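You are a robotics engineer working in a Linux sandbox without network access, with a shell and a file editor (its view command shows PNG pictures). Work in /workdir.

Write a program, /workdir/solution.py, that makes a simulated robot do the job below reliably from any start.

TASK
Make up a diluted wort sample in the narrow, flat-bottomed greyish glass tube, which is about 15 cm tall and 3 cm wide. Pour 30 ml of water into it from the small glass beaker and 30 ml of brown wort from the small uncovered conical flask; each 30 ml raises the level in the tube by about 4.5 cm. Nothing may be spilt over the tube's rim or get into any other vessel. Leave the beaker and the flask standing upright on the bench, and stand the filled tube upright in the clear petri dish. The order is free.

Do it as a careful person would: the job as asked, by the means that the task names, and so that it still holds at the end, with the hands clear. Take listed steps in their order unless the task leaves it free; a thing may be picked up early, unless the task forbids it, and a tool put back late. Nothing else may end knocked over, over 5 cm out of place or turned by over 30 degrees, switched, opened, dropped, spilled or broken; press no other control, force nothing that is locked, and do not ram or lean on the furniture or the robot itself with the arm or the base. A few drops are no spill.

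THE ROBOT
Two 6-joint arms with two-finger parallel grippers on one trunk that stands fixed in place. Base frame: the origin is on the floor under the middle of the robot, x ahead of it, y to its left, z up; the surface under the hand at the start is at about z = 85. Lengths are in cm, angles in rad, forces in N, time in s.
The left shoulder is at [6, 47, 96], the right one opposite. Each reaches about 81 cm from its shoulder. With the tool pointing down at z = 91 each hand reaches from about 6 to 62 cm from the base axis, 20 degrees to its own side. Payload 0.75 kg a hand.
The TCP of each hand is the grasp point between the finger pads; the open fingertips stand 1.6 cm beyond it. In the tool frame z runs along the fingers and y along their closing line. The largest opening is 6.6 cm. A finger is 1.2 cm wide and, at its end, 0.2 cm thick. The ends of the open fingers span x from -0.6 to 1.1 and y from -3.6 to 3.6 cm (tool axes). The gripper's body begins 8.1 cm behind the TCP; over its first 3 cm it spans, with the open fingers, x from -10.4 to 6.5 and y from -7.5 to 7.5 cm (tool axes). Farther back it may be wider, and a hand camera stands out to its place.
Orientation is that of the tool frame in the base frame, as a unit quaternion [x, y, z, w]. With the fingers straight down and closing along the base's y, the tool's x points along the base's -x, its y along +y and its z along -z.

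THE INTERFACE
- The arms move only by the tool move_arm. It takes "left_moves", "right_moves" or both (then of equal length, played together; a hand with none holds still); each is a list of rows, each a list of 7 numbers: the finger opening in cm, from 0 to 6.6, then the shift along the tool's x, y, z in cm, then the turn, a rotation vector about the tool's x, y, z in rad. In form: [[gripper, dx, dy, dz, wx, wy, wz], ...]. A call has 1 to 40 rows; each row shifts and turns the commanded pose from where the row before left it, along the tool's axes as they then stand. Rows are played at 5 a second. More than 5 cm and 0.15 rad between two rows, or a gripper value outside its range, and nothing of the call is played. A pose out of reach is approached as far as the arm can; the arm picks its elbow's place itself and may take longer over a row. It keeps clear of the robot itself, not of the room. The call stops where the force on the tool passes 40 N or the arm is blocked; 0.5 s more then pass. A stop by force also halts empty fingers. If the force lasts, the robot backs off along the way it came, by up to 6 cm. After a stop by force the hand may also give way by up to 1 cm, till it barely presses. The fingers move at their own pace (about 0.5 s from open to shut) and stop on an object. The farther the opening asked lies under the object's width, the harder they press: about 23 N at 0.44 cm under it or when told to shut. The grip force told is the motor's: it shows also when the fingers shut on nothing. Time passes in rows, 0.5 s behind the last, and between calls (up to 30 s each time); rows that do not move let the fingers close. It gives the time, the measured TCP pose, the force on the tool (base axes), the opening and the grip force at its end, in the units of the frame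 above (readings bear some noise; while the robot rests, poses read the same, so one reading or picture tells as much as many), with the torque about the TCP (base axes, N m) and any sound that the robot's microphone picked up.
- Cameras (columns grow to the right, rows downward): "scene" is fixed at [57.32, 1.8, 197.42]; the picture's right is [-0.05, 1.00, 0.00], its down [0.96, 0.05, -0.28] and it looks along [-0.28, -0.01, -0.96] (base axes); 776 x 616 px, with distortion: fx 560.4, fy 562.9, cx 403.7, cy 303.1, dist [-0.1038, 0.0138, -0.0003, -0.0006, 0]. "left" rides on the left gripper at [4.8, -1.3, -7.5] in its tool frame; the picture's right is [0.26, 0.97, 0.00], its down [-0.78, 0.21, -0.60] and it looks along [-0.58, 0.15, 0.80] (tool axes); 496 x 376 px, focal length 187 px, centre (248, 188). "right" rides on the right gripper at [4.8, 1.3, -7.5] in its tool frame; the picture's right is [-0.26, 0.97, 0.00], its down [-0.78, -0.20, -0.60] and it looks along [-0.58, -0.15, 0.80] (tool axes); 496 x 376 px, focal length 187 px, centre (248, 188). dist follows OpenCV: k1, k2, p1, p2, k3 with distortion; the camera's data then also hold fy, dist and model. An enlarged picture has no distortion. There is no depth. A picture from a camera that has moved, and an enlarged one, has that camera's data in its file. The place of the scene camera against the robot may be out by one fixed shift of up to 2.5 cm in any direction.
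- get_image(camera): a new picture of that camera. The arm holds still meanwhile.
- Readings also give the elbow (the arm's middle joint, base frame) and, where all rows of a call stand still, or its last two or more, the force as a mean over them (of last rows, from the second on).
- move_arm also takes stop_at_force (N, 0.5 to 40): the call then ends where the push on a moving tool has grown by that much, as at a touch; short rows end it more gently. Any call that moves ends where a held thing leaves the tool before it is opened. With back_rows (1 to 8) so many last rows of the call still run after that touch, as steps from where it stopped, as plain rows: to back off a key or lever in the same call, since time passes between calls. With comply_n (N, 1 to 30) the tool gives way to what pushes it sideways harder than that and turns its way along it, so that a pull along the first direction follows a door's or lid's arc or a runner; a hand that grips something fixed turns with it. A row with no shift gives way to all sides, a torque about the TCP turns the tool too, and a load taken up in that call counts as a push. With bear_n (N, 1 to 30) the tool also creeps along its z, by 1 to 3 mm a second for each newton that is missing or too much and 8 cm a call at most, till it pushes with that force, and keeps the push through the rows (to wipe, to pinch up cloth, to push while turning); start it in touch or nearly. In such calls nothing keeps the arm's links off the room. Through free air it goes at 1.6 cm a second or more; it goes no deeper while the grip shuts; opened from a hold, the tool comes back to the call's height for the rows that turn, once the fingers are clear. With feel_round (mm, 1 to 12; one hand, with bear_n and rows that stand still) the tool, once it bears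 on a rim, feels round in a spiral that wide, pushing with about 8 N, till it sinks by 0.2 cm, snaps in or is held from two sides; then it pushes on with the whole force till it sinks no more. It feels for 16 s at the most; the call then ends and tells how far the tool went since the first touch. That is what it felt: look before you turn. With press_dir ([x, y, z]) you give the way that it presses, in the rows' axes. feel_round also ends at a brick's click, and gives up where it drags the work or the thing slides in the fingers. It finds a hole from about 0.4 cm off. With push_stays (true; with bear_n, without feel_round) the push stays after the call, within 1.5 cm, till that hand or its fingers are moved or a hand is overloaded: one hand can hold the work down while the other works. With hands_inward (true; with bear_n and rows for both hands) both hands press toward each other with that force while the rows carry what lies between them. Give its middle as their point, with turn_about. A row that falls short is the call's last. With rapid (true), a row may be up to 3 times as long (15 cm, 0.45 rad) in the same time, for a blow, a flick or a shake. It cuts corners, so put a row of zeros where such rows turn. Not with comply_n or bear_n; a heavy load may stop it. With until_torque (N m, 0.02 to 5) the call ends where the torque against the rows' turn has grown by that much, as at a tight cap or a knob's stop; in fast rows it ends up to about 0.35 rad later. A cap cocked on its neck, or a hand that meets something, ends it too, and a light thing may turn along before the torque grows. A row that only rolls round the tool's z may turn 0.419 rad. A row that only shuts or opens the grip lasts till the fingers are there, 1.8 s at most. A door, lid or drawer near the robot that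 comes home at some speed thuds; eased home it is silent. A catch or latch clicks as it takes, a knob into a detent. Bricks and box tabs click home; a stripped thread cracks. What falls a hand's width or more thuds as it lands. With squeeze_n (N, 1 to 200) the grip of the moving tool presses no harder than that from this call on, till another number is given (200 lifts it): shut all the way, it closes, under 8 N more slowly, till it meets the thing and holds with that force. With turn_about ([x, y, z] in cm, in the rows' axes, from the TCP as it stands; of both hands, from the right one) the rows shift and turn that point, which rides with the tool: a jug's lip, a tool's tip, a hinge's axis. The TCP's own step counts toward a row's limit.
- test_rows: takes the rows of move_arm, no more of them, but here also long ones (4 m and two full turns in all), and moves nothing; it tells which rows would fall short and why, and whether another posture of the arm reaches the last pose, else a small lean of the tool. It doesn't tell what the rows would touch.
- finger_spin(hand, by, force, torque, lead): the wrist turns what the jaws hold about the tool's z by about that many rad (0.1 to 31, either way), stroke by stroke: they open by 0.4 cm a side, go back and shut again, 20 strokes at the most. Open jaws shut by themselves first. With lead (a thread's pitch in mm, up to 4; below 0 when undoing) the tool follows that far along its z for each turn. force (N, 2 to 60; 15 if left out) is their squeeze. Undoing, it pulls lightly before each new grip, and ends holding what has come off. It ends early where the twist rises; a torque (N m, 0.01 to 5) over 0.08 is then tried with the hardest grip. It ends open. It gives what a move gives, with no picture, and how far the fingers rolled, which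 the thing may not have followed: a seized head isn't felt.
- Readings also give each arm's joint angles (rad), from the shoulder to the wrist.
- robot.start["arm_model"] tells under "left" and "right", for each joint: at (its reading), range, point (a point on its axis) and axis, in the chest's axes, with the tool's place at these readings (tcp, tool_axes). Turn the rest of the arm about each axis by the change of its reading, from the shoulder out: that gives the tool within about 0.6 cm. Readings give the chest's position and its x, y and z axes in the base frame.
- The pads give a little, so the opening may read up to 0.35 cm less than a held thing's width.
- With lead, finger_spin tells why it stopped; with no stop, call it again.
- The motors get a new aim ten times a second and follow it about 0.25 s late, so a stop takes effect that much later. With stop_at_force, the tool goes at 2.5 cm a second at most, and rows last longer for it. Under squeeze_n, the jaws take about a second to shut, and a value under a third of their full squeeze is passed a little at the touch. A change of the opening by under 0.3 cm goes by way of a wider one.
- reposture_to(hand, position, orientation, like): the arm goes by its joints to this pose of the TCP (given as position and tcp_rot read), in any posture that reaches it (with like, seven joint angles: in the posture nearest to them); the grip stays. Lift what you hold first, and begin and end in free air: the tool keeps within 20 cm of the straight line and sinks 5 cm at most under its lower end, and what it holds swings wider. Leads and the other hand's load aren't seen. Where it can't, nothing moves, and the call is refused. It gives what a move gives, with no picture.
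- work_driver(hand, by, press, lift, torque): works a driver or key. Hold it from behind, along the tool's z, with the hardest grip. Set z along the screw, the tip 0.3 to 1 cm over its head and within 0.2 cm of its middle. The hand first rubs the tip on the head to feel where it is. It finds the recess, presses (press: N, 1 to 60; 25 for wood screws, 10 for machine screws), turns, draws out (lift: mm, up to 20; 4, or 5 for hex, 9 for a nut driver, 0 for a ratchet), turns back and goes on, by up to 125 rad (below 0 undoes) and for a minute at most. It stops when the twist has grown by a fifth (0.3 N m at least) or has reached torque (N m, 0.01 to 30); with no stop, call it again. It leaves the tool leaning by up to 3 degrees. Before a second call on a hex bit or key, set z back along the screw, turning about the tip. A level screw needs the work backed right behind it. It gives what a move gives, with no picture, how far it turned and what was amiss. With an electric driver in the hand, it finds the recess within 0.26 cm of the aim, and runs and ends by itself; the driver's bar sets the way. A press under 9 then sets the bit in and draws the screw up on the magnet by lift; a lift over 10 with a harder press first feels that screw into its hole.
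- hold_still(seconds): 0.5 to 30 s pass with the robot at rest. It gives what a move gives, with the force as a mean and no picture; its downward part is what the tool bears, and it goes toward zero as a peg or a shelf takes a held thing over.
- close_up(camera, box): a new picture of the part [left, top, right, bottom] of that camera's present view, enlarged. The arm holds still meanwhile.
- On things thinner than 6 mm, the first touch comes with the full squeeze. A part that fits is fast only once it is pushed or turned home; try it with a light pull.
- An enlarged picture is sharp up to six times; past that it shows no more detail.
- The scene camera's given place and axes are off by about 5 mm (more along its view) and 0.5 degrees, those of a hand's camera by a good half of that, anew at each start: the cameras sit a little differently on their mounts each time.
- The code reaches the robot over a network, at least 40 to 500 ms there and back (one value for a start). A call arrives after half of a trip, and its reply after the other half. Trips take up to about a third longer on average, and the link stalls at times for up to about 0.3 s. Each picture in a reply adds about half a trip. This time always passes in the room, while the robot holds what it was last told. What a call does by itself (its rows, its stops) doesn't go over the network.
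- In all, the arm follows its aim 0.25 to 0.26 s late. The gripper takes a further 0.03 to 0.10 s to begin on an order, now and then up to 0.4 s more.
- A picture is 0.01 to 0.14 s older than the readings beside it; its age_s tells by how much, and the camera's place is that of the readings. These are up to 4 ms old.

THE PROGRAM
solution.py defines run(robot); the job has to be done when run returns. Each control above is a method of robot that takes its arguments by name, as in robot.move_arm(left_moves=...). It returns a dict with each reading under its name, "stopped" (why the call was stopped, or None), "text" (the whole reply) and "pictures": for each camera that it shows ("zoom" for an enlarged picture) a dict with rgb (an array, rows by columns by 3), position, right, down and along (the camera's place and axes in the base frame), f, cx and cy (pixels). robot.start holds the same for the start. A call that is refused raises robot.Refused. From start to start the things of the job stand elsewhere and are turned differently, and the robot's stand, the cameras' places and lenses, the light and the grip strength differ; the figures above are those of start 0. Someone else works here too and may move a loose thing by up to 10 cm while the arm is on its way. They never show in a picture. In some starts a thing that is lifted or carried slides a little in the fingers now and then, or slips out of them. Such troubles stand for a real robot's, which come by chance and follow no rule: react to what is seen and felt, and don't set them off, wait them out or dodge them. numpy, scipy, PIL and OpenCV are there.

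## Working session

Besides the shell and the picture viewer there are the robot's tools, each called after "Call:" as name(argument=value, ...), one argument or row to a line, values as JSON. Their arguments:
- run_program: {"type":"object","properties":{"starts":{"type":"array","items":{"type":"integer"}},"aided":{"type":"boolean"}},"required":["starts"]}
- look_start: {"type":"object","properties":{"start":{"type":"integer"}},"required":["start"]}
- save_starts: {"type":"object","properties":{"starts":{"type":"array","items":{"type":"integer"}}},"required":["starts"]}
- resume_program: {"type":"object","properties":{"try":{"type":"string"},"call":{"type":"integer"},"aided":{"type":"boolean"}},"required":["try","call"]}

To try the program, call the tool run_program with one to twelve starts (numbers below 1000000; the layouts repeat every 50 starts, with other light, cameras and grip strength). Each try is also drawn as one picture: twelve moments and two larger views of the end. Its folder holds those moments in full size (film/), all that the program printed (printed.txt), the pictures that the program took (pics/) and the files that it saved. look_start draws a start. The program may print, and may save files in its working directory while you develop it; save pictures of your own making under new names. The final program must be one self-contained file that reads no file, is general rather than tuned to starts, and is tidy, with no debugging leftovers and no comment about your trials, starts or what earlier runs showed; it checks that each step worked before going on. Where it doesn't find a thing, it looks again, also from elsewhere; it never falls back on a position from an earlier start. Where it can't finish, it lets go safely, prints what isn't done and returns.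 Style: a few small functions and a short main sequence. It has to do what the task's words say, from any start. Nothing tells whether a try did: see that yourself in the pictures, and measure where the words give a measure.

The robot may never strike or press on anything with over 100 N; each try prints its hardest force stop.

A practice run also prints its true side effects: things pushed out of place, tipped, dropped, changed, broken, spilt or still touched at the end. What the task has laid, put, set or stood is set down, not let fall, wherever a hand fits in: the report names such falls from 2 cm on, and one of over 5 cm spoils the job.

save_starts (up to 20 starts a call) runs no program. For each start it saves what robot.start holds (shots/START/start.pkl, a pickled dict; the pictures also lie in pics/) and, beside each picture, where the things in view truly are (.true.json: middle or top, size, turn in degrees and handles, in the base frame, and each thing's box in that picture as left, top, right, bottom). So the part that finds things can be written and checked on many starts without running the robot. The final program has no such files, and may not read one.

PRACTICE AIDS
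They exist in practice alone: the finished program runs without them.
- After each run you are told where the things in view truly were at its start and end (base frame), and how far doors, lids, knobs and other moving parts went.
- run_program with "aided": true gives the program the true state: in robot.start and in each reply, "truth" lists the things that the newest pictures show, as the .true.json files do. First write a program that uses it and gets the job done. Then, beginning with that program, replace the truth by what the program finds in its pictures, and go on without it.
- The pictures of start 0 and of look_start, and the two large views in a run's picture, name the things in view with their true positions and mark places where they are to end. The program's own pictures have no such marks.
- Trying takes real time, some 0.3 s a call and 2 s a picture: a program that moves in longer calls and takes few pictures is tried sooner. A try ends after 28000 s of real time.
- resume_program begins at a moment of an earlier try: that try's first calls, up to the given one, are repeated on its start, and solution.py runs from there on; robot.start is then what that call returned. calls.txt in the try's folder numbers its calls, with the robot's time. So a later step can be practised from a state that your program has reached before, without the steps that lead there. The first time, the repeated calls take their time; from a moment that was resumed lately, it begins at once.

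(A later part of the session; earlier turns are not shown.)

View /workdir/m.png

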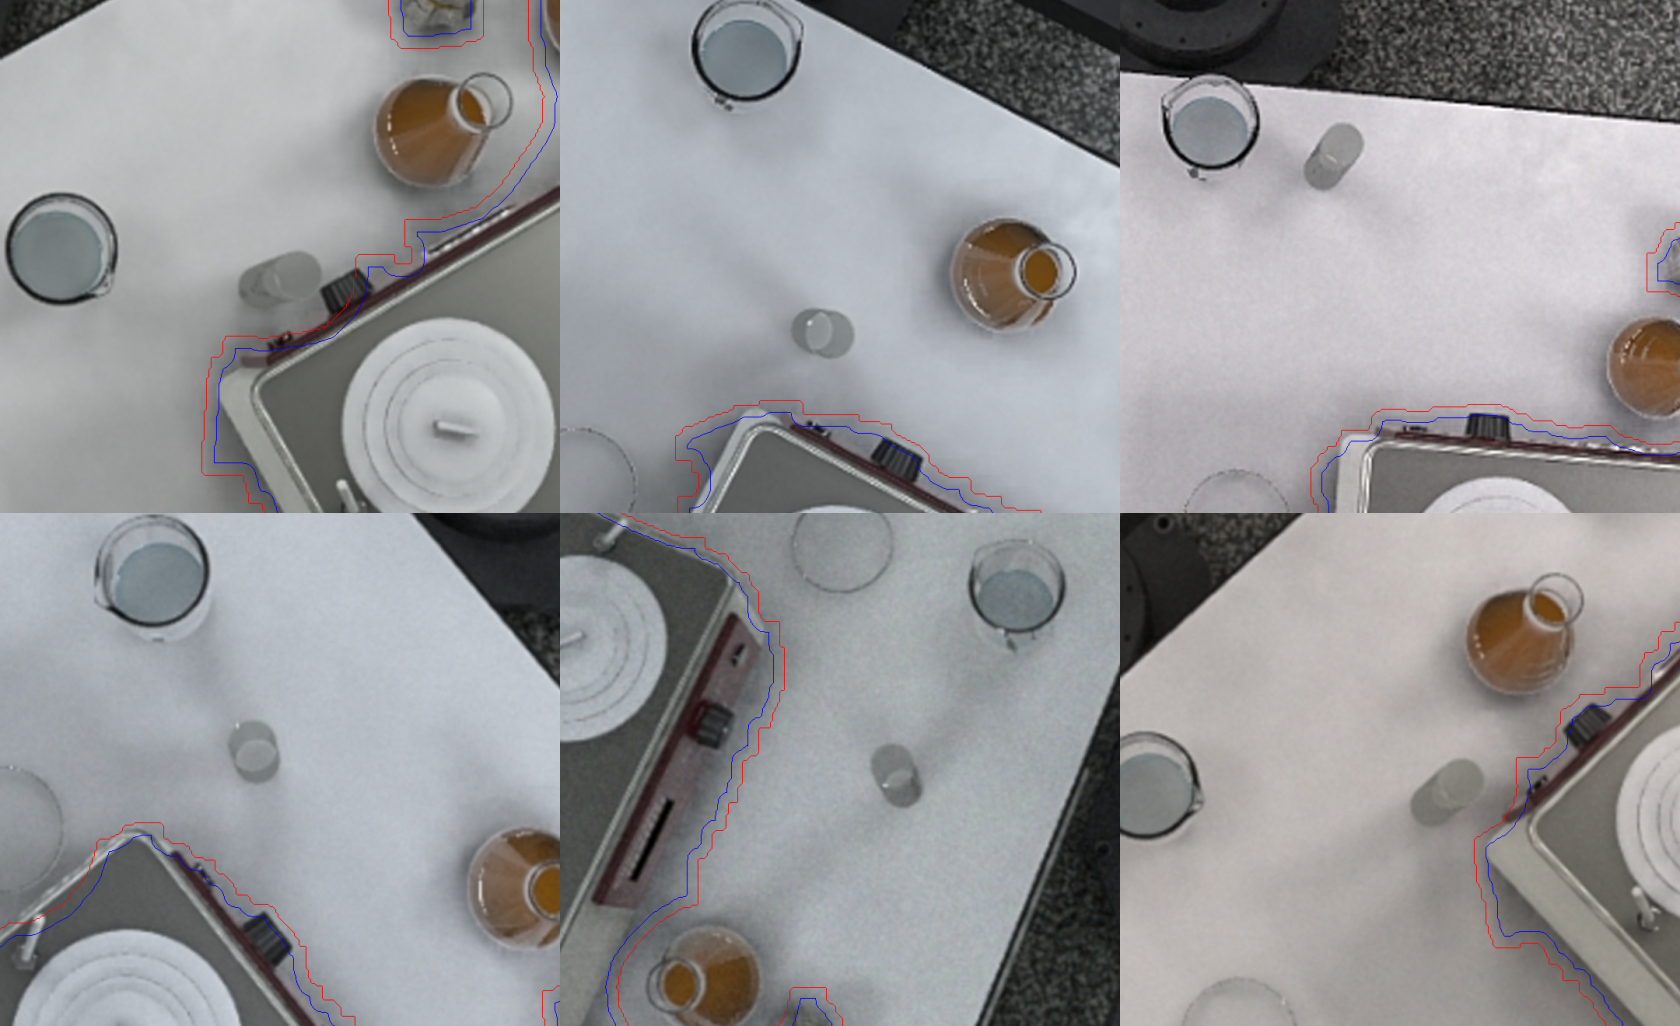

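```bash
cd /workdir && wc -l main.py && sed -n 1,420p main.py
```

```text
1128 main.py
"""Make up a diluted wort sample in the glass tube and stand it in the petri dish.

The arms are first calibrated against the scene camera. The tube is then stood where
both arms reach it. One hand pours while the other hand's camera watches lip and level.
The wort goes in first, so that its colour shows the level of both pours.

Lengths are in cm and angles in rad; poses are 4 x 4 matrices and pixels complex numbers.
A *stance* is [x, y, z, heading, tilt] of a vessel's lip; a *route* is a list of stances.
"""
from dataclasses import dataclass
from functools import cached_property

import cv2
import numpy as np
from numpy import pi, radians
from numpy.linalg import inv, norm
from scipy.interpolate import interp1d
from scipy.optimize import least_squares
from scipy.spatial.transform import Rotation

BENCH = 85.0
CLUTTER_TOP = BENCH + 21        # unknown things on the bench are taken to be this high
LIFT = 17.0                     # a carried vessel passes over the other glassware
PORTION = 4.5                   # 30 ml raise the level in the tube by this much
SHORTFALL = 0.4                 # a pour that is short by more than this is topped up
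TUBE_FLOOR = 0.3                # thickness of its glass bottom
FLOW_LAG = 3.0                  # seconds by which the level follows the tilt
AFTERFLOW = 0.65                # how far the level goes on rising once a trickle is ended
THROW = 0.5                     # how far a stream moves on between lip and mouth
SCALE = np.arange(-1, 14, 0.05)                             # heights at which the tube's wall is read

UPPER_ARM, FOREARM, WRIST = 30.59, 30.0, 19.97
STRETCHED = 0.9                 # with the elbow bent less, the joints' friction can read as a large force
JOINT_RANGE = np.array([[-2.0, -1.2, 0.25, -2.95, 0.15, -2.95], [2.0, 1.4, 2.8, 2.95, 2.2, 2.95]])
FRICTION = radians([0.12, 0.95, 0.42, 0.3, 0.22, 0.25])     # each joint trails its command by this much
SAG = radians([0, 0.9, 0, 0, 0, 0])
FINGER = np.array([[x, y, z] for xs, thick, z in (((-0.12, 0.82), 0.05, 1.6), ((-2.0, 1.8), 2.2, -3.4))
                   for x in xs for y in (3.25, 3.3 + thick)])
HAND = np.array([[x, s * y, z, r] for x, y, z, r in (                     # balls: x, y, z, radius
    (0.3, 3.5, 1.0, 0.7), (0.2, 3.9, -2, 1.3), (0.4, 4.0, -5, 2.0), (0.4, 5.0, -9, 3.1))
    for s in (1, -1)] + [[0.4, 0, -9, 3.1], [4.3, 0, -9, 2.8], [-8, 0, -9, 3.6],
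                         [0, 0, -14, 4], [0, 0, -20, 4]])
UP = np.array([0.0, 0.0, 1.0])
rng = np.random.default_rng(0)


class Mishap(Exception):
    """A step did not work; it is undone and tried again."""


@dataclass(eq=False)
class Glass:
    """A round glass thing: its shape, how it is held and poured, and where it was last seen."""
    name: str
    profile: tuple              # (radius, height) from foot to rim
    rings: tuple                # the circles that show from above
    grip_at: tuple = (0, 0)     # (radius, height) of the grasp point
    grip_width: tuple = (0, 0)  # range of the opening when it is held
    pitch: tuple = (0, 0)       # range of the fingers' slope
    reach: float = 0            # how far from its shoulder an arm handles it with ease
    lip: float = 0              # radius of the point that it pours over
    onset: float = 0            # tilt at which it is expected to begin to pour
    fall: float = 0             # height of its lip over the tube's mouth while it pours
    gain: float = 0             # rise of the level in the tube per rad of further tilt
    foot: np.ndarray = None
    spout: float = None
    doubted: np.ndarray = None  # a place where it could not be seen with the hand over it

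    @property
    def radius(self):
        return max(r for r, _ in self.profile)

    @property
    def height(self):
        return self.profile[-1][1]


# ---------------------------------------------------------------- geometry

def vec(*parts):
    return np.stack(np.broadcast_arrays(*parts), -1).astype(float)


def unit(v):
    return v / (norm(v, axis=-1, keepdims=True) + 1e-9)


def wrap(angle):
    return (angle + pi) % (2 * pi) - pi


def polar(radius, angle, height=0):
    return vec(radius * np.cos(angle), radius * np.sin(angle), height)


def circle(radius, height, n=16):
    return polar(radius, np.arange(n) * 2 * pi / n, height)


def pose(position=(0, 0, 0), a=0, b=0, c=0, axes="ZYZ"):
    """Pose from a position and three Euler angles; arrays give arrays of poses."""
    angles = vec(a, b, c)
    shape = angles.shape[:-1]
    T = np.tile(np.eye(4), np.broadcast_shapes(np.shape(position)[:-1], shape) + (1, 1))
    T[..., :3, :3] = Rotation.from_euler(axes, angles.reshape(-1, 3)).as_matrix().reshape(shape + (3, 3))
    T[..., :3, 3] = position
    return T


def nudge(x, pivot):
    """A small shift x[:3] and turn x[3:] about a pivot."""
    return pose(x[..., :3] + pivot, x[..., 3], x[..., 4], x[..., 5], "XYZ") @ pose(-pivot)


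def lip_pose(stance):
    return pose(stance[..., :3], stance[..., 3], stance[..., 4])


def placed(T, points):
    return points[..., :3] @ np.swapaxes(T[..., :3, :3], -1, -2) + T[..., None, :3, 3]


def blend(a, b, n):
    """n steps from a to b that start and end gently."""
    t = np.arange(1, n + 1)[:, None] / n
    return a + (b - a) * t * t * (3 - 2 * t)


def maximise(score, low, high, n=1500, rounds=7):
    """Random search that narrows in on its best samples. Gives the best one and its score."""
    low, high = np.asarray(low, float), np.asarray(high, float)
    x = rng.uniform(low, high, (n, len(low)))
    for i in range(rounds):
        scores = score(x)
        best = x[np.argsort(-scores)[:15]]
        spread = (high - low) * 0.1 * 0.65 ** i
        x = np.r_[best, np.clip(rng.normal(np.repeat(best, 15, 0), spread), low, high)]
    return best[0], scores.max()


def comfort(margins):
    """0 where all margins are 1 or more, and the lower the tighter they are."""
    return -(np.minimum(np.subtract(margins, 1), 0) ** 2).sum(0)


def sight_gap(eye, targets, centres, radii):
    """By how much the lines of sight from eye to the targets miss a set of balls."""
    ray = (targets - eye)[..., :, None, :]
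    to = (centres - eye)[..., None, :, :]
    t = np.clip((to * ray).sum(-1) / (ray * ray).sum(-1), 0, 1)
    return (norm(to - t[..., None] * ray, axis=-1) - radii).min((-1, -2))


# ---------------------------------------------------------------- pictures

def lookup(image, pixels):
    rows, columns = image.shape[:2]
    return image[np.clip(pixels.imag, 0, rows - 1).astype(int), np.clip(pixels.real, 0, columns - 1).astype(int)]


def framed(image):
    """The image with a border of zeros, which is what lookup then gives outside it."""
    return np.pad(image[1:-1, 1:-1], 1)


def fill_hull(image, pixels):
    corners = (16 * vec(pixels.real, pixels.imag)).astype(np.int32)
    return cv2.fillConvexPoly(image, cv2.convexHull(corners), 1, shift=4)


class Picture:
    def __init__(self, data, correction):
        self.rgb, self.data = data["rgb"], data
        camera = pose(data["position"])
        camera[:3, :3] = np.c_[data["right"], data["down"], data["along"]]
        camera = correction @ camera
        self.eye, self.axes = camera[:3, 3], camera[:3, :3]
        self._edges = {}

    def pixels(self, points):
        x, y, z = np.moveaxis((points - self.eye) @ self.axes, -1, 0)
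        x, y, d = x / np.maximum(z, 0.1), y / np.maximum(z, 0.1), self.data
        k1, k2 = d.get("dist", (0, 0))[:2]
        r2 = x * x + y * y
        bend = 1 + r2 * (k1 + k2 * r2)
        return d["cx"] + d["f"] * x * bend + 1j * (d["cy"] + d.get("fy", d["f"]) * y * bend)

    def scale(self, point):
        """Pixels per cm at a point."""
        return self.data["f"] / ((point - self.eye) @ self.axes[:, 2])

    def read(self, image, points):
        return lookup(image, self.pixels(points))

    def gradient(self, blur):
        grey = cv2.GaussianBlur(np.log(self.rgb.mean(2, dtype=np.float32) + 30), (0, 0), blur)
        return (cv2.Scharr(grey, -1, 1, 0) + 1j * cv2.Scharr(grey, -1, 0, 1)) / 32

    def edges(self, blur):
        """Doubled edge directions, of length near 1 on any edge that stands out of the grain."""
        if blur not in self._edges:
            g = self.gradient(0.8)
            e = -g * g / (abs(g) ** 2 + (3 * np.percentile(abs(g), 30) + 0.002) ** 2)
            e = cv2.GaussianBlur(e.real, (0, 0), blur) + 1j * cv2.GaussianBlur(e.imag, (0, 0), blur)
            self._edges[blur] = framed(e)
        return self._edges[blur]

    @cached_property
    def bench(self):
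        """Mask of the bare bench: the largest bright region without edges."""
        grey = cv2.cvtColor(self.rgb, cv2.COLOR_RGB2GRAY)
        plain = (abs(self.gradient(1.2)) < 0.016) & (grey > 0.8 * cv2.threshold(grey, 0, 1, cv2.THRESH_OTSU)[0])
        plain = cv2.morphologyEx(plain.astype(np.uint8), cv2.MORPH_OPEN, np.ones((7, 7)))
        labels = cv2.connectedComponents(plain, connectivity=4)[1]
        return (labels == np.bincount(labels.ravel(), plain.ravel()).argmax()).astype(np.uint8)

    @cached_property
    def tint(self):
        """Log colour relative to the bench's."""
        colour = np.log(cv2.GaussianBlur(self.rgb.astype(np.float32), (0, 0), 1) + 10)
        return colour - np.median(colour[self.bench > 0], 0)

    @cached_property
    def black(self):
        """1 where the picture is as dark as the robot."""
        value = self.rgb.max(2)
        return np.clip(2.5 - 4 * (value / max(np.percentile(value, 90), 1)), 0, 1).astype(np.float32)

    @cached_property
    def shown(self):
        """0 where the robot is in the way."""
        robot = cv2.morphologyEx(self.black.round(), cv2.MORPH_OPEN, np.ones((21, 21)))
        return framed(1 - cv2.dilate(robot, np.ones((9, 9))))


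def contours(rings, walls, foot, axis, eye, n):
    """Circles and side outlines of a round thing as seen from eye, for many feet and axes."""
    foot, axis = foot[..., None, :], axis[..., None, :]
    rise = ((eye - foot) * axis).sum(-1, keepdims=True)
    out = eye - foot - rise * axis
    u, v = unit(out), np.cross(axis, unit(out))
    t = np.linspace(0, 1, n + 1)[:, None]
    curves = [(r, h, 2 * pi * t) for r, h in rings]
    for (r0, h0), (r1, h1) in zip(walls, walls[1:]):
        if h1 - h0 > 2:
            r = r0 + (r1 - r0) * (rise - h0) / (h1 - h0)
            graze = np.arccos(np.clip(r / norm(out, axis=-1, keepdims=True), -1, 1))
            curves += [(r0 + (r1 - r0) * t[::3], h0 + (h1 - h0) * t[::3], a) for a in (graze, -graze)]
    return [foot + h * axis + r * (np.cos(a) * u + np.sin(a) * v) for r, h, a in curves]


def agreement(picture, curves, blur, masked=False):
    """How well curves in space follow the picture's edges: about 0 by chance, 1 at best."""
    total = seen = whole = 0
    for curve in curves:
        pixels = picture.pixels(curve)
        along, pixels = pixels[..., 2:] - pixels[..., :-2], pixels[..., 1:-1]
        length = abs(along) + 1e-6
        shown = lookup(picture.shown, pixels) if masked else 1
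        total += (shown * (lookup(picture.edges(blur), pixels) * np.conj(along ** 2)).real / length).sum(-1)
        seen += (shown * length).sum(-1)
        whole += length.sum(-1)
    return total / np.maximum(seen, 0.5 * whole)


def standing_match(picture, glass, feet, blur, n=60, masked=False):
    walls = glass.profile if glass.name == "tube" or picture.eye[2] < BENCH + 50 else ()
    return agreement(picture, contours(glass.rings, walls, feet, UP, picture.eye, n), blur, masked)


def likely_feet(picture, glass, others):
    """The three places on the bench where a wide picture looks most like the thing."""
    feet = vec(*np.mgrid[22:82:0.3, -60:80:0.3], BENCH).reshape(-1, 3)
    near_bench = cv2.dilate(picture.bench, np.ones((71, 71)))
    feet = feet[picture.read(framed(near_bench), feet) > 0]
    for other in others:
        feet = feet[norm(feet - other.foot, axis=1) > other.radius + glass.radius - 1]

    def share(mask, radius, height):
        return picture.read(mask, feet[:, None] + circle(radius, height, 12)).mean(1)

    red, green, blue = np.moveaxis(picture.tint, -1, 0)
    warm = red - blue
    if glass.name == "flask":
        colour = share((warm > 0.3) & (green - blue > 0.12), 2.8, 3) - share(warm > 0.3, 5.2, 2)
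    elif glass.name == "beaker":
        colour = share((warm < -0.04) & (warm > -0.3) & (green > -0.7), 1.8, 2.5)
    elif glass.name == "tube":
        colour = share((warm > -0.1) & (green < -0.1) & (green > -0.9), 1.0, 7)
    else:
        colour = share((abs(warm) < 0.1) & (green > -0.35), 3.2, 0)
    free = np.minimum(share(picture.bench, glass.radius + 2.5, glass.height / 2), 0.6)
    scores = standing_match(picture, glass, feet, 1.0, 24) + 0.5 * (colour + free)
    for _ in range(3):
        if scores.max(initial=0) > 0.7:
            foot = feet[scores.argmax()]
            scores[norm(feet - foot, axis=1) < 3] = 0
            yield foot


def fit_standing(picture, glass, near, depth=0.0):
    """The foot and the score of the best match for the thing standing upright near that place."""
    reach = (1.5 + depth, 1.5 + depth, depth)
    foot, score = maximise(lambda feet: standing_match(picture, glass, feet, 2.0, masked=True),
                           near - reach, near + reach, 4000)
    log("fit", glass.name, foot, round(score, 2))
    return foot, score


def fit_held(pictures, glass, body):
    """The true pose of a vessel that is held at about the pose body."""
    pivot = vec(-glass.grip_at[0], 0, glass.grip_at[1])
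    reach = np.array([0.8, 1.5, 1.5, 0.3, 0.1, 0])

    def match(x, blur):
        T = body @ nudge(x, pivot)
        views = [agreement(picture, contours((glass.profile[0], glass.rings[-1]), glass.profile, T[:, :3, 3],
                                             T[:, :3, 2], picture.eye, 48), blur) for picture in pictures]
        return np.mean(views, 0) * (1 - 0.1 * ((x[:, :5] / reach[:5]) ** 2).sum(1))

    rough, _ = maximise(lambda x: match(x, 5.0), -reach, reach, 4000)
    near, far = (maximise(lambda x: match(x, 2.0), x0 - reach / 3, x0 + reach / 3) for x0 in (0 * rough, rough))
    x, score = far if far[1] > 1.25 * near[1] else near
    log("heldfit", x[:3], np.degrees(x[3:5]), round(float(near[1]), 2), round(float(far[1]), 2))
    return body @ nudge(x, pivot) if score > 0.22 else body


def beaker_rim(spout, angles):
    """Points of the beaker's rim, at angles from its spout."""
    return polar(3.8 + 0.48 * np.exp(-(angles / 0.21) ** 2), spout + angles, 9.5)


def find_spout(picture, foot):
    headings = radians(np.arange(360.0))[:, None]
    rims = foot + beaker_rim(headings, np.linspace(-0.25, 0.25, 21))
    return headings[agreement(picture, [rims], 2.0).argmax(), 0]


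def find_fingertips(picture, tool, tips):
    """Pixels of two points inside the open fingers, by matching their outlines; None if unclear."""
    scale, pixels, costs = picture.scale(tool[:3, 3]), picture.pixels(placed(tool, tips)), []
    half, reach = int(1.4 * scale), np.arange(-int(5.5 * scale), int(5.5 * scale))
    shifts = reach + 1j * reach[:, None]
    for side, pixel in zip((1, -1), pixels):
        corner = pixel - half * (1 + 1j)
        shape = fill_hull(np.zeros((2 * half, 2 * half), np.float32),
                          picture.pixels(placed(tool, FINGER * (1, side, 1))) - corner)
        cost = cv2.matchTemplate(picture.black, shape, cv2.TM_SQDIFF) / shape.sum()
        costs.append(lookup(np.pad(cost, 1, constant_values=9), corner + shifts))
    slack = np.ones((int(scale), int(scale)))
    best = [(cost + cv2.erode(other, slack)).argmin() for cost, other in zip(costs, costs[::-1])]
    log("tips", [round(float(cost.flat[i]), 2) for cost, i in zip(costs, best)])
    if max(cost.flat[i] for cost, i in zip(costs, best)) < 0.2:
        return pixels + shifts.flat[best]


# ---------------------------------------------------------------- arms

class Arm:
    """One arm, moved by its true joint angles: the readings plus the calibrated offsets."""

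    def __init__(self, lab, name, side):
        self.lab, self.name, self.side = lab, name, side
        self.shoulder = np.array([6.0, 47.0 * side, 96.0])
        self.offsets = np.zeros(6)
        self.lead = -SAG                # how far the command is set off to make up for load
        self.sense = np.zeros(6)        # which way each joint last moved
        self.opening = 6.6
        self.command = self.reading
        self.goal = self.aim = self.joints(self.reading)
        self.lens = (inv(self.reading) @ np.r_[lab.robot.start["pictures"][name]["position"], 1])[:3]

    def forward(self, q):
        q = np.moveaxis(q, -1, 0)
        return (pose(self.shoulder, q[0], q[1]) @ pose(UPPER_ARM * UP, 0, q[2])
                @ pose(FOREARM * UP, *q[3:]) @ pose(WRIST * UP))

    def joints(self, tool):
        wrist = tool[..., :3, 3] - WRIST * tool[..., :3, 2] - self.shoulder
        span = norm(wrist, axis=-1)
        elbow = np.arccos(np.clip((span ** 2 - UPPER_ARM ** 2 - FOREARM ** 2) / (2 * UPPER_ARM * FOREARM), -1, 1))
        turn = np.arctan2(wrist[..., 1], wrist[..., 0])
        lean = np.arccos(wrist[..., 2] / span) - np.arcsin(FOREARM * np.sin(elbow) / span)
        rest = np.swapaxes(pose(a=turn, b=lean + elbow)[..., :3, :3], -1, -2) @ tool[..., :3, :3]
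        return vec(turn, lean, elbow, np.arctan2(rest[..., 1, 2], rest[..., 0, 2]),
                   np.arccos(np.clip(rest[..., 2, 2], -1, 1)), np.arctan2(rest[..., 2, 1], -rest[..., 2, 0]))

    def ease(self, tool):
        """1 or more for a pose well within reach, below 0 for one out of reach."""
        q = self.joints(tool)
        span = norm(tool[..., :3, 3] - WRIST * tool[..., :3, 2] - self.shoulder, axis=-1)
        room = np.minimum(q - JOINT_RANGE[0], JOINT_RANGE[1] - q).min(-1)
        return np.min([room / 0.25, q[..., 2] / STRETCHED, UPPER_ARM + FOREARM - span], 0)

    def bearing(self, point):
        return np.arctan2(point[1] - self.shoulder[1], point[0] - self.shoulder[0])

    def distance(self, points):
        return norm((points - self.shoulder)[..., :2], axis=-1)

    @property
    def reading(self):
        T = pose(self.lab.state[self.name + "_position"])
        T[:3, :3] = Rotation.from_quat(self.lab.state[self.name + "_tcp_rot"]).as_matrix()
        return T

    @property
    def tool(self):
        return self.forward(self.joints(self.reading) + self.offsets)

    @property
    def width(self):
        return self.lab.state[self.name + "_grip_width"]

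    def motor_angles(self, q):
        """What to command for the joints to reach q."""
        self.sense = np.clip(self.sense + (q + self.lead - self.aim) / 0.004, -1, 1)
        self.aim = q + self.lead
        return self.aim - self.offsets + FRICTION * self.sense
```

View /workdir/m.png

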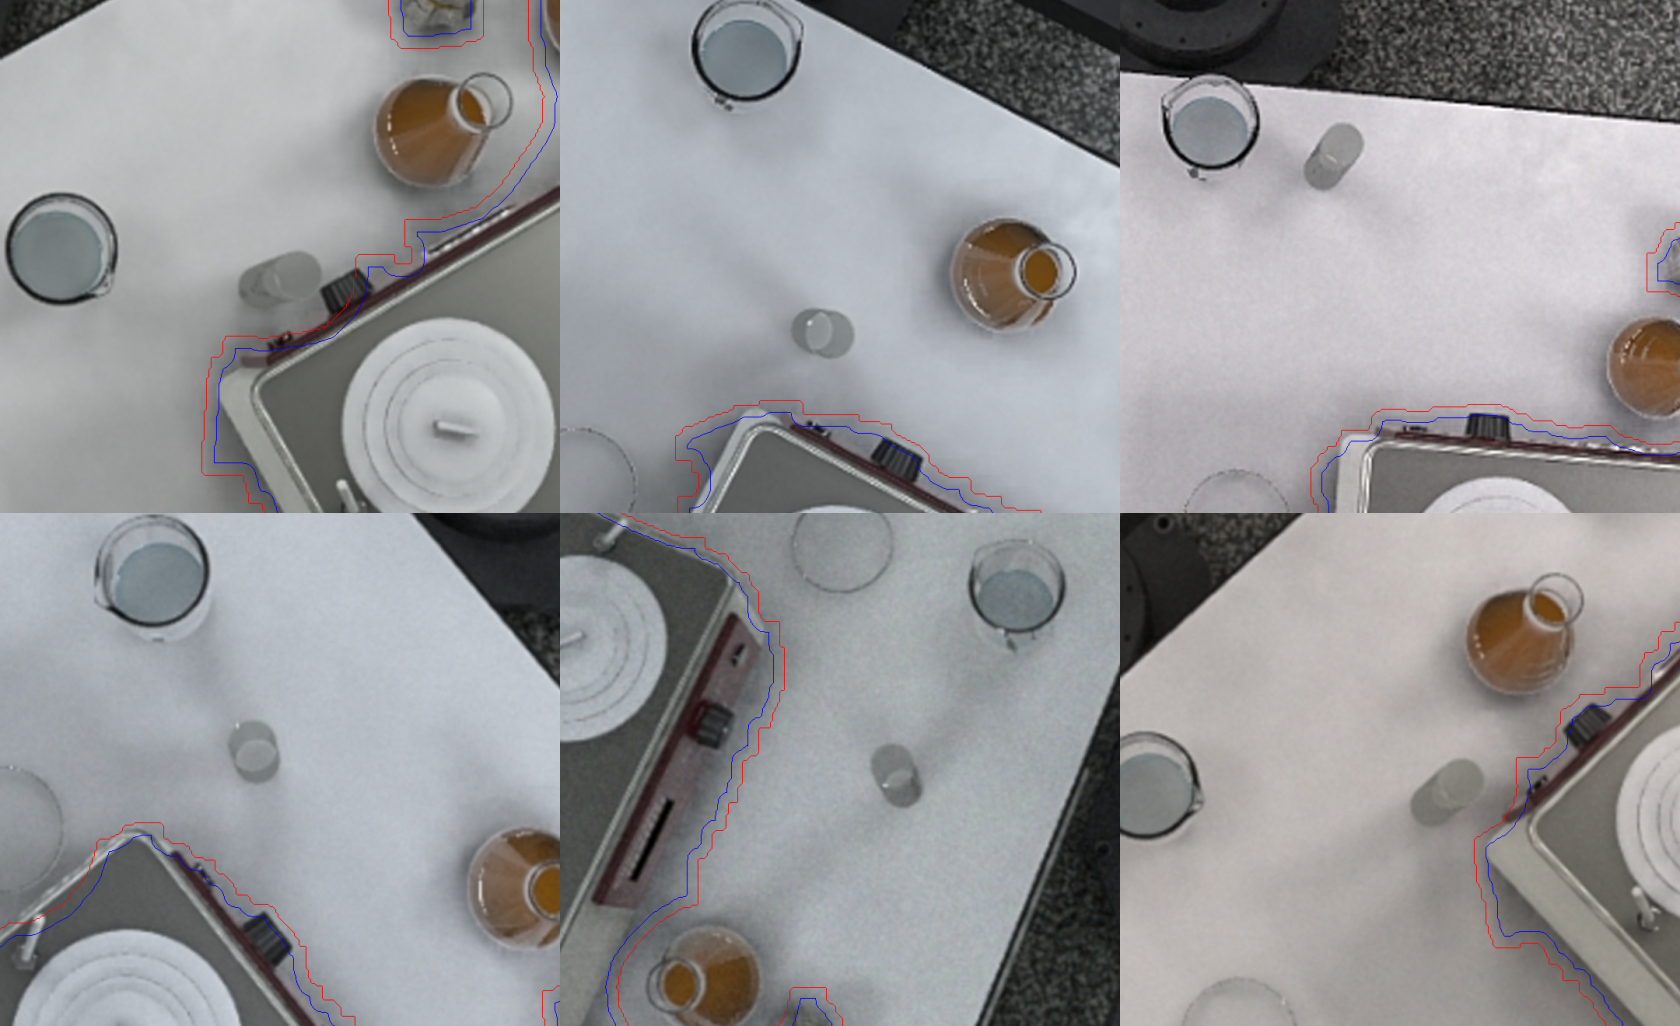

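```bash
cd /workdir && sed -n 420,800p main.py
```

```text
    def send(self, path, **options):
        """One call that goes through a list of joint angles, one a row."""
        poses = self.forward(np.array([self.motor_angles(q) for q in path]))
        steps = inv(np.r_[[self.command], poses[:-1]]) @ poses
        rows = np.c_[np.full(len(path), self.opening), steps[:, :3, 3],
                     Rotation.from_matrix(steps[:, :3, :3]).as_rotvec()]
        reply = self.lab.state = self.lab.robot.move_arm(**{self.name + "_moves": rows.tolist()}, **options)
        self.command, self.goal = poses[-1], path[-1]
        if reply["stopped"] or "out of reach" in reply["text"]:
            self.command, self.goal, self.lead = self.reading, self.joints(self.tool), -SAG
            raise Mishap(reply["stopped"] or f"the {self.name} hand fell short")

    def play(self, path):
        """Go to a list of joint angles and through it."""
        path = np.r_[np.linspace(self.goal, path[0], int(abs(path[0] - self.goal).max() / 0.03) + 2)[1:-1], path]
        try:
            for first in range(0, len(path), 40):
                self.send(path[first:first + 40])
        except Mishap as why:
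            if self.goal[2] > STRETCHED or "force" not in str(why):
                raise
            self.inch(path[norm(path - self.goal, axis=1).argmin():])

    def inch(self, path):
        """While the arm is stretched, move shoulder and elbow in turn, so that their friction does not add up."""
        log("INCH", self.goal)
        for i, q in enumerate(path):
            if self.goal[2] > STRETCHED:
                return self.play(path[i:])
            for still in 2 - np.argsort((q - self.goal)[1:3]):
                self.sense[still], self.aim = 0, self.goal + self.lead
                self.send([self.goal, *blend(self.goal, np.where(np.arange(6) == still, self.goal, q), 3)])

    def safest_way(self, end):
        """Joint angles from here to the end, arched as much as it takes to pass over the bench."""
        t = np.linspace(0, 1, 21)[:, None]
        arches = np.arange(0, 1, 0.1)[:, None, None]
        ways = self.goal + t * (end - self.goal) - arches * np.sin(pi * t) * (0, 1, 0, 0, 0, 0)
        ahead = UPPER_ARM * np.sin(ways[..., 1]) + FOREARM * np.sin(ways[..., 1] + ways[..., 2])
        usable = ahead.min(1) >= min(10, ahead[0].min())            # the wrist stays off the shoulder's axis
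        hand, other = placed(self.forward(ways), HAND), placed(self.lab.other(self).tool, HAND)
        apart = (norm(hand[..., None, :] - other, axis=-1) - HAND[:, 3:] - HAND[:, 3]).min((-1, -2))
        margins = [((hand[..., 2] - HAND[:, 3]).min(-1) - CLUTTER_TOP) / 5, apart / 4,
                   (ways[..., 1] - JOINT_RANGE[0, 1]) / 0.1]
        return ways[np.where(usable, comfort(margins).sum(1) - 0.1 * arches.ravel(), -np.inf).argmax()]

    def swing(self, tool):
        """Move the empty hand through free air."""
        self.goal, self.lead = self.goal + self.lead + SAG, -SAG
        way = self.safest_way(self.joints(tool))
        steps = inv(self.forward(way[:-1])) @ self.forward(way[1:])
        rows = np.maximum(norm(steps[:, :3, 3], axis=1) / 3, Rotation.from_matrix(steps[:, :3, :3]).magnitude() / 0.11)
        rows = np.r_[0, np.cumsum(rows + 1e-3)]
        self.play(interp1d(rows / rows[-1], way, axis=0)(blend(0, 1, int(1.5 * rows[-1]) + 2).ravel()))

    def rest(self):
        """Take the push against friction off the joints, so that they don't creep on."""
        self.sense, self.aim = np.zeros(6), self.goal + self.lead
        self.play([self.goal])

    def settle(self):
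        """Take the present error into the lead, till the hand is at its goal."""
        for _ in range(5):
            self.lead = np.clip(self.lead + 0.6 * (self.goal - self.joints(self.tool)), -0.04, 0.04)
            if norm((self.forward(self.goal) - self.tool)[:3, 3]) < 0.2:
                break
            self.play([self.goal])

    def set_jaws(self, *openings, **options):
        for self.opening in openings:
            self.send([self.goal] * 3, **options)

    def park(self):
        home = pose((14, 25 * self.side, 118), -1.2 * self.side, pi)
        if not np.allclose(self.goal, self.joints(home)):
            self.swing(home)


# ---------------------------------------------------------------- the bench

class Lab:
    """The robot and what it knows of the bench."""

    def __init__(self, robot):
        self.robot, self.state = robot, robot.start
        self.arms = [Arm(self, "left", 1), Arm(self, "right", -1)]
        self.scene_correction = np.eye(4)
        self.wide = {}                  # each camera's last whole picture
        self.clutter = self.room = None
        self.carrier = None             # the hand that is at work on a vessel
        self.level = TUBE_FLOOR         # of the liquid in the tube
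        self.targets = {}               # the level that each vessel is to fill it to
        self.flask = Glass("flask", ((4.2, 0), (4.2, 1.8), (1.7, 11.0), (1.7, 13.9), (1.9, 14.2)),
                           ((4.1, 1.2), (1.82, 14.1)), grip_at=(0, 12.1), grip_width=(2.9, 3.9), pitch=(0.17, 0.33),
                           reach=68, lip=1.85, onset=radians(84.5), fall=1.6, gain=86)
        self.beaker = Glass("beaker", ((3.4, 0), (3.4, 8.8), (3.8, 9.5)),
                            ((3.38, 8.8), (3.8, 9.5)), grip_at=(3.3, 8.0), grip_width=(0.13, 0.9), pitch=(1.0, pi - 1.0),
                            reach=54, lip=4.25, onset=radians(69), fall=0.9, gain=30)
        self.dish = Glass("dish", ((4.4, 0), (4.4, 1.4)), ((4.33, 1.4),))
        self.tube = Glass("tube", ((1.56, 0), (1.56, 15)), ((1.56, 0), (1.56, 15)),
                          grip_at=(0, 11.2), grip_width=(2.5, 3.4), pitch=(0.17, 1.0))
        self.things = [self.flask, self.beaker, self.dish, self.tube]

    def other(self, arm):
        return self.arms[arm is self.arms[0]]

    def nearer_arm(self, glass):
        return min(self.arms, key=lambda arm: arm.distance(glass.foot))

    def correction(self, camera):
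        return next((arm.tool @ inv(arm.reading) for arm in self.arms if arm.name == camera), self.scene_correction)

    def wait(self, seconds):
        self.state = self.robot.hold_still(seconds=seconds)

    def look(self, camera):
        data = self.robot.get_image(camera=camera)["pictures"][camera]
        self.wide[camera] = Picture(data, self.correction(camera))
        return self.wide[camera]

    def zoom(self, camera, point, radius):
        """A close-up of what lies within radius of a point; the camera stands as at its last look."""
        wide = self.wide[camera]
        size = np.array(wide.rgb.shape[1::-1])
        half = size * np.clip(radius * wide.scale(point) / size[1], 1 / 12, 1 / 2)
        pixel = wide.pixels(point)
        middle = np.clip((pixel.real, pixel.imag), half, size - half)
        reply = self.robot.close_up(camera=camera, box=np.r_[middle - half, middle + half].tolist())
        return Picture(reply["pictures"]["zoom"], self.correction(camera))

    def confirm(self, glass, near, camera):
        """If the thing stands near that place, note exactly where and give the close-up that shows it."""
        picture = self.zoom(camera, near + UP * glass.height / 2, 10)
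        foot, score = fit_standing(picture, glass, near)
        if score > 0.37:
            glass.foot = foot
            return picture

    def check_place(self, glass, arm):
        """With the arm's hand over it, make sure that a thing still stands where it was found."""
        if glass.doubted is not None and norm(glass.doubted - glass.foot) < 0.8:
            return
        for camera, depth, slack in (("scene", 0, 0.8), (arm.name, 0.7, 1.6)):
            self.look(camera)
            picture = self.zoom(camera, glass.foot + UP * glass.height / 2, 10)
            foot, score = fit_standing(picture, glass, glass.foot, depth)
            if norm(foot - glass.foot) < slack * min((score - 0.2) / 0.12, 1):
                return
        glass.doubted = glass.foot
        raise Mishap(f"the {glass.name} is not seen where it was")

    def search(self, things, camera):
        """Look for the things all over one camera's view; gives those that were not found."""
        wide, missing = self.look(camera), []
        for glass in things:
            others = [other for other in self.things[:min(self.things.index(glass), 2)]
                      if other.foot is not None and other not in missing]
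            pictures = (self.confirm(glass, foot, camera) for foot in likely_feet(wide, glass, others))
            picture = next(filter(None, pictures), None)
            if picture is None:
                missing.append(glass)
            elif glass is self.beaker:
                glass.spout = find_spout(picture, glass.foot)
        return missing

    def clear_hands(self):
        if self.carrier:
            self.carrier.finish()
        for arm in self.arms:
            arm.park()

    def survey(self):
        """Find all four things, with the hands' cameras where the scene camera fails, and map the rest."""
        self.clear_hands()
        missing = self.search(self.things, "scene")
        for arm, turn in [(arm, turn) for turn in (0.8, 0.3, -0.3) for arm in self.arms]:
            if missing:
                arm.swing(pose(arm.shoulder + polar(30, -turn * arm.side, 24), -turn * arm.side, pi - 0.15))
                missing = self.search(missing, arm.name)
                arm.park()
        if missing:
            raise Mishap("not seen standing on the bench: " + ", ".join(glass.name for glass in missing))
        self.map_clutter(self.things)
        log("survey", [(g.name, g.foot[:2] - self.robot.truth[g.name]["centre"][:2] if g.name in self.robot.truth else g.foot[:2]) for g in self.things])

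    def map_clutter(self, known):
        """Distances in the scene picture to unknown things (clutter), and to those or the bench's edge (room)."""
        wide = self.wide["scene"]
        grid = vec(*np.mgrid[15:100:0.5, -90:100:2], BENCH).reshape(-1, 3)
        front = np.percentile(grid[wide.read(framed(wide.bench), grid) > 0, 0], 1)
        top = fill_hull(np.zeros_like(wide.bench), wide.pixels(grid[grid[:, 0] > front + 1]))
        free = wide.bench.copy()
        for glass in known:
            fill_hull(free, wide.pixels(glass.foot + np.concatenate([circle(r + 2, h) for r, h in glass.profile])))
        free = cv2.morphologyEx(free, cv2.MORPH_CLOSE, np.ones((11, 11)))
        taken = top & (1 - free)
        inside, outside, self.room = (cv2.distanceTransform(mask, cv2.DIST_L2, 5) / wide.scale(vec(45, 10, BENCH))
                                      for mask in (taken, 1 - taken, top & free))
        self.clutter = outside - inside + 1

    def clearance(self, centres, radii, ignore=()):
        """The least gap between a set of balls and what stands on the bench."""
        wide, z = self.wide["scene"], centres[..., 2]
        beside = np.maximum(wide.read(self.clutter, centres), wide.read(self.clutter, centres * (1, 1, 0) + BENCH * UP))
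        gap = np.maximum(beside, z - CLUTTER_TOP)
        for glass in self.things:
            if glass not in (*ignore, self.dish) and glass.foot is not None:
                radius, height = np.transpose(glass.profile)
                beside = norm((centres - glass.foot)[..., :2], axis=-1) - np.interp(z - BENCH, height, radius)
                gap = np.minimum(gap, np.maximum(beside, z - BENCH - glass.height))
        return (gap - radii).min(-1)


# ---------------------------------------------------------------- calibration

TIPS = np.array([[0.35, 3.5, 0.8], [0.35, -3.5, 0.8]])


def showing_poses(lab, arm):
    """Poses as unlike each other as can be that show the fingertips against the bare bench."""
    wide = lab.wide["scene"]
    x, y, z, yaw, pitch, roll = rng.uniform((30, -10, 112, -1, -0.3, -1), (50, 28, 135, 1, 0.8, 1), (6000, 6)).T
    y = y * arm.side
    tools = pose(vec(x, y, z), arm.bearing((x, y)) + yaw, pi / 2 + pitch, roll)
    hand, tips = placed(tools, HAND), placed(tools, TIPS)
    tools = tools[(arm.ease(tools) > 1) & ((hand[..., 2] - HAND[:, 3]).min(1) > CLUTTER_TOP + 4)
                  & (wide.read(lab.room, tips).min(1) > 3) & (sight_gap(wide.eye, tips, hand[:, 6:], HAND[6:, 3]) > 1.5)]
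    postures = arm.joints(tools) * (2, 3, 2, 0.6, 1.5, 0.3)
    novelty = norm(postures - postures.mean(0), axis=1) + 9
    for _ in range(min(16, len(tools))):
        i = novelty.argmax()
        novelty = np.minimum(novelty, norm(postures - postures[i], axis=1))
        yield tools[i]


def calibrate(lab):
    """Fit the offsets of all joints and the scene camera's true place to pictures of the fingertips."""
    eye = lab.look("scene").eye
    lab.map_clutter([])
    sightings = []
    for arm in lab.arms:
        found = []
        for tool in showing_poses(lab, arm):
            arm.swing(tool)
            picture = lab.zoom("scene", arm.tool[:3, 3], 9)
            pixels = find_fingertips(picture, arm.tool, TIPS)
            if pixels is not None:
                found.append((arm, arm.joints(arm.reading), picture, pixels))
            if len(found) == 8:
                break
        arm.park()
        if len(found) < 5:
            raise Mishap(f"the {arm.name} fingertips were not seen")
        sightings += found

    def misfit(x):
        errors = [x / np.r_[[1.3] * 3, [0.006] * 3, [0.02, 0.02, 0.02, 0.05, 0.05, 0.05] * 2]]
        for arm, q, picture, pixels in sightings:
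            offsets = x[6:].reshape(2, 6)[lab.arms.index(arm)]
            tips = placed(inv(nudge(x[:6], eye)) @ arm.forward(q + offsets), TIPS)
            error = (picture.pixels(tips) - pixels) / picture.scale(tips[0]) / 0.07
            errors += [error.real, error.imag]
        return np.concatenate(errors)

    x = least_squares(misfit, np.zeros(18), loss="soft_l1", f_scale=2).x
    log("calib", x[:3], np.degrees(x[3:]), (0.07 * misfit(x)[18:]).std().round(3))
    lab.scene_correction = nudge(x[:6], eye)
    lab.arms[0].offsets, lab.arms[1].offsets = x[6:].reshape(2, 6)


# ---------------------------------------------------------------- planning

def standing(glass, foot, heading, lift=0):
    """Stance of an upright vessel on or over the bench."""
    return vec(*np.moveaxis(foot + polar(glass.lip, heading, glass.height + lift), -1, 0), heading, 0)


def pouring(tube, glass, heading, lift):
    """Stances that bring a vessel from behind the tube to the end of a pour."""
    return [vec(*np.moveaxis(tube.foot + polar(-back, heading, tube.height + rise), -1, 0), heading, tilt)
            for back, rise, tilt in ((4, lift + 1, 0.63 * glass.onset), (THROW, glass.fall + 1.5, glass.onset - 0.23),
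                                     (THROW, glass.fall, glass.onset + 0.21))]


def body_pose(glass):
    """Pose of a vessel's foot in the frame of its lip."""
    return pose((-glass.lip, 0, -glass.height))


def grasp_pose(glass, yaw, pitch):
    """Pose of the tool in the frame of the lip."""
    return body_pose(glass) @ pose((-glass.grip_at[0], 0, glass.grip_at[1]), yaw, pi / 2 + pitch)


def plan(lab, glass, place=None):
    """Choose arm, grasp and route to stand a vessel at a place or, with no place, to pour from it.
    While pouring, neither the vessel nor the hand may hide the tube from the other arm."""
    radii, heights = np.transpose(glass.profile)
    h = np.linspace(radii[0] / 2, glass.height - radii[-1] / 2, 5)
    ball_radii = np.r_[HAND[:, 3], 1.1 * np.interp(h, heights, radii)]

    def build(yaw, x):
        pitch, start, turn, lift, end_lift, *aside = x.T
        route = [standing(glass, glass.foot, start, height) for height in (0, lift)]
        if place is None:
            route += pouring(lab.tube, glass, start + turn, end_lift)
        else:
            route += [standing(glass, place + vec(*aside, 0), start + turn, height) for height in (end_lift, 0)]
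        return grasp_pose(glass, yaw, pitch), np.array(route)

    def margins(arm, yaw, x):
        grasp, route = build(yaw, x)
        found = []
        for leg, (a, b) in enumerate(zip(route, route[1:])):
            lips = lip_pose(np.linspace(a, b, 12 if leg == 1 else 3))
            tools = lips @ grasp
            balls = np.concatenate([placed(tools, HAND), placed(lips @ body_pose(glass), np.outer(h, UP))], -2)
            gap = lab.clearance(balls, ball_radii, [glass, lab.tube] if leg > 1 and place is None else [glass])
            jump = abs(np.diff(arm.joints(tools), axis=0)).max((0, 2))
            found += [np.minimum(arm.ease(tools).min(0), 3 - 2 * jump), gap.min(0) / 2.5]
        return np.array(found)

    def merit(arm, yaw, x):
        pitch, start, turn, lift, end_lift, *aside = x.T
        away = start + turn - (lab.other(arm).bearing(lab.tube.foot) if place is None else arm.bearing(place))
        hiding = [np.cos(away) - 0.2, (place is None) * (-2 * np.cos(pitch) * np.sin(yaw) * np.sin(away) - 0.4)]
        flaws = [pitch - np.mean(glass.pitch), 0.4 * np.hypot(*aside), *np.maximum(hiding, 0)]
        return comfort(margins(arm, yaw, x)) - np.square(flaws).sum(0) + 0.005 * (lift + end_lift) - 0.02 * abs(turn)

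    spout, leeway = (0, pi) if glass.spout is None else (glass.spout, 0 if place is None else 2.4)
    low, high = np.transpose([glass.pitch, (spout - leeway, spout + leeway), (-3.6, 3.6),
                              (5.5, LIFT), (5.5, LIFT), (-0.8, 0.8), (-0.8, 0.8)])
    options = [(arm, yaw, *maximise(lambda x: merit(arm, yaw, x), low, high))
               for arm in lab.arms for yaw in (pi / 2, -pi / 2)]
    arm, yaw, x, score = max(options, key=lambda option: option[3])
    log("plan", glass.name, arm.name, int(np.sign(yaw)), x, round(score, 2), margins(arm, yaw, x[None])[:, 0])
    return Carrier(lab, arm, glass, *build(yaw, x), margins(arm, yaw, x[None]).min())


def watching_pose(lab, pourer):
    """A pose of the free hand whose camera sees the whole tube and the pouring lip, and its least margin."""
    arm, foot, heading = lab.other(pourer.arm), lab.tube.foot, pourer.route[-1][3]
    busy = placed(lip_pose(pourer.route[2:]) @ pourer.grasp, HAND).reshape(-1, 3)
    radii = np.tile(HAND[:, 3], len(pourer.route) - 2)

    def build(x):
        azimuth, distance, height, pitch = x.T
        lens = foot + polar(distance, heading + azimuth, height)
        return pose(lens, heading + azimuth + pi - 0.2 * arm.side, pi / 2 + pitch) @ pose(-arm.lens)

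    def margins(x):
        tools = build(x)
        hand, lens = placed(tools, HAND), placed(tools, arm.lens[None])
        apart = (norm(hand[:, :, None] - busy, axis=-1) - HAND[:, 3:] - radii).min((1, 2))
        sight = sight_gap(lens, foot + np.outer(range(14), UP), busy[-2 * len(HAND):], radii[-2 * len(HAND):])
        ray = foot + (lens - foot) * np.linspace(0.15, 0.6, 8)[:, None]
        return np.array([arm.ease(tools), (apart - 2) / 4, sight - 0.8, lab.clearance(hand, HAND[:, 3]) / 3,
                         lab.clearance(ray, 0, [lab.tube, lab.dish, pourer.glass]) / 2.5])

    def merit(x):
        return 2 * comfort(margins(x)) - norm((abs(x) - (1.0, 21, 30, 1.0)) * (0.6, 0.04, 0.04, 1), axis=1)

    x, score = maximise(merit, (-2, 18, 26, 0.8), (2, 28, 34, 1.15))
    log("watch", x, round(score, 2), margins(x[None])[:, 0])
    return build(x), margins(x[None]).min()


def plan_pour(lab, glass):
    hand = plan(lab, glass)
    hand.watch_from, margin = watching_pose(lab, hand)
    hand.margin = min(hand.margin, margin)
    return hand


def handy_places(lab, glass, reaches):
    """Some free places within each (arm, reach), the best first, as (foot, merit); the present one has a bonus."""
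    feet = np.r_[[glass.foot], vec(*np.mgrid[28:55:0.5, -30:30:0.5], BENCH).reshape(-1, 3)]
    margins = [(lab.wide["scene"].read(lab.room, feet) - glass.radius - 1) / 3,
               (lab.clearance(feet[:, None], glass.radius, [glass]) - 2) / 6,
               (norm(feet - lab.dish.foot, axis=1) - glass.radius - 5.5) / 3]
```

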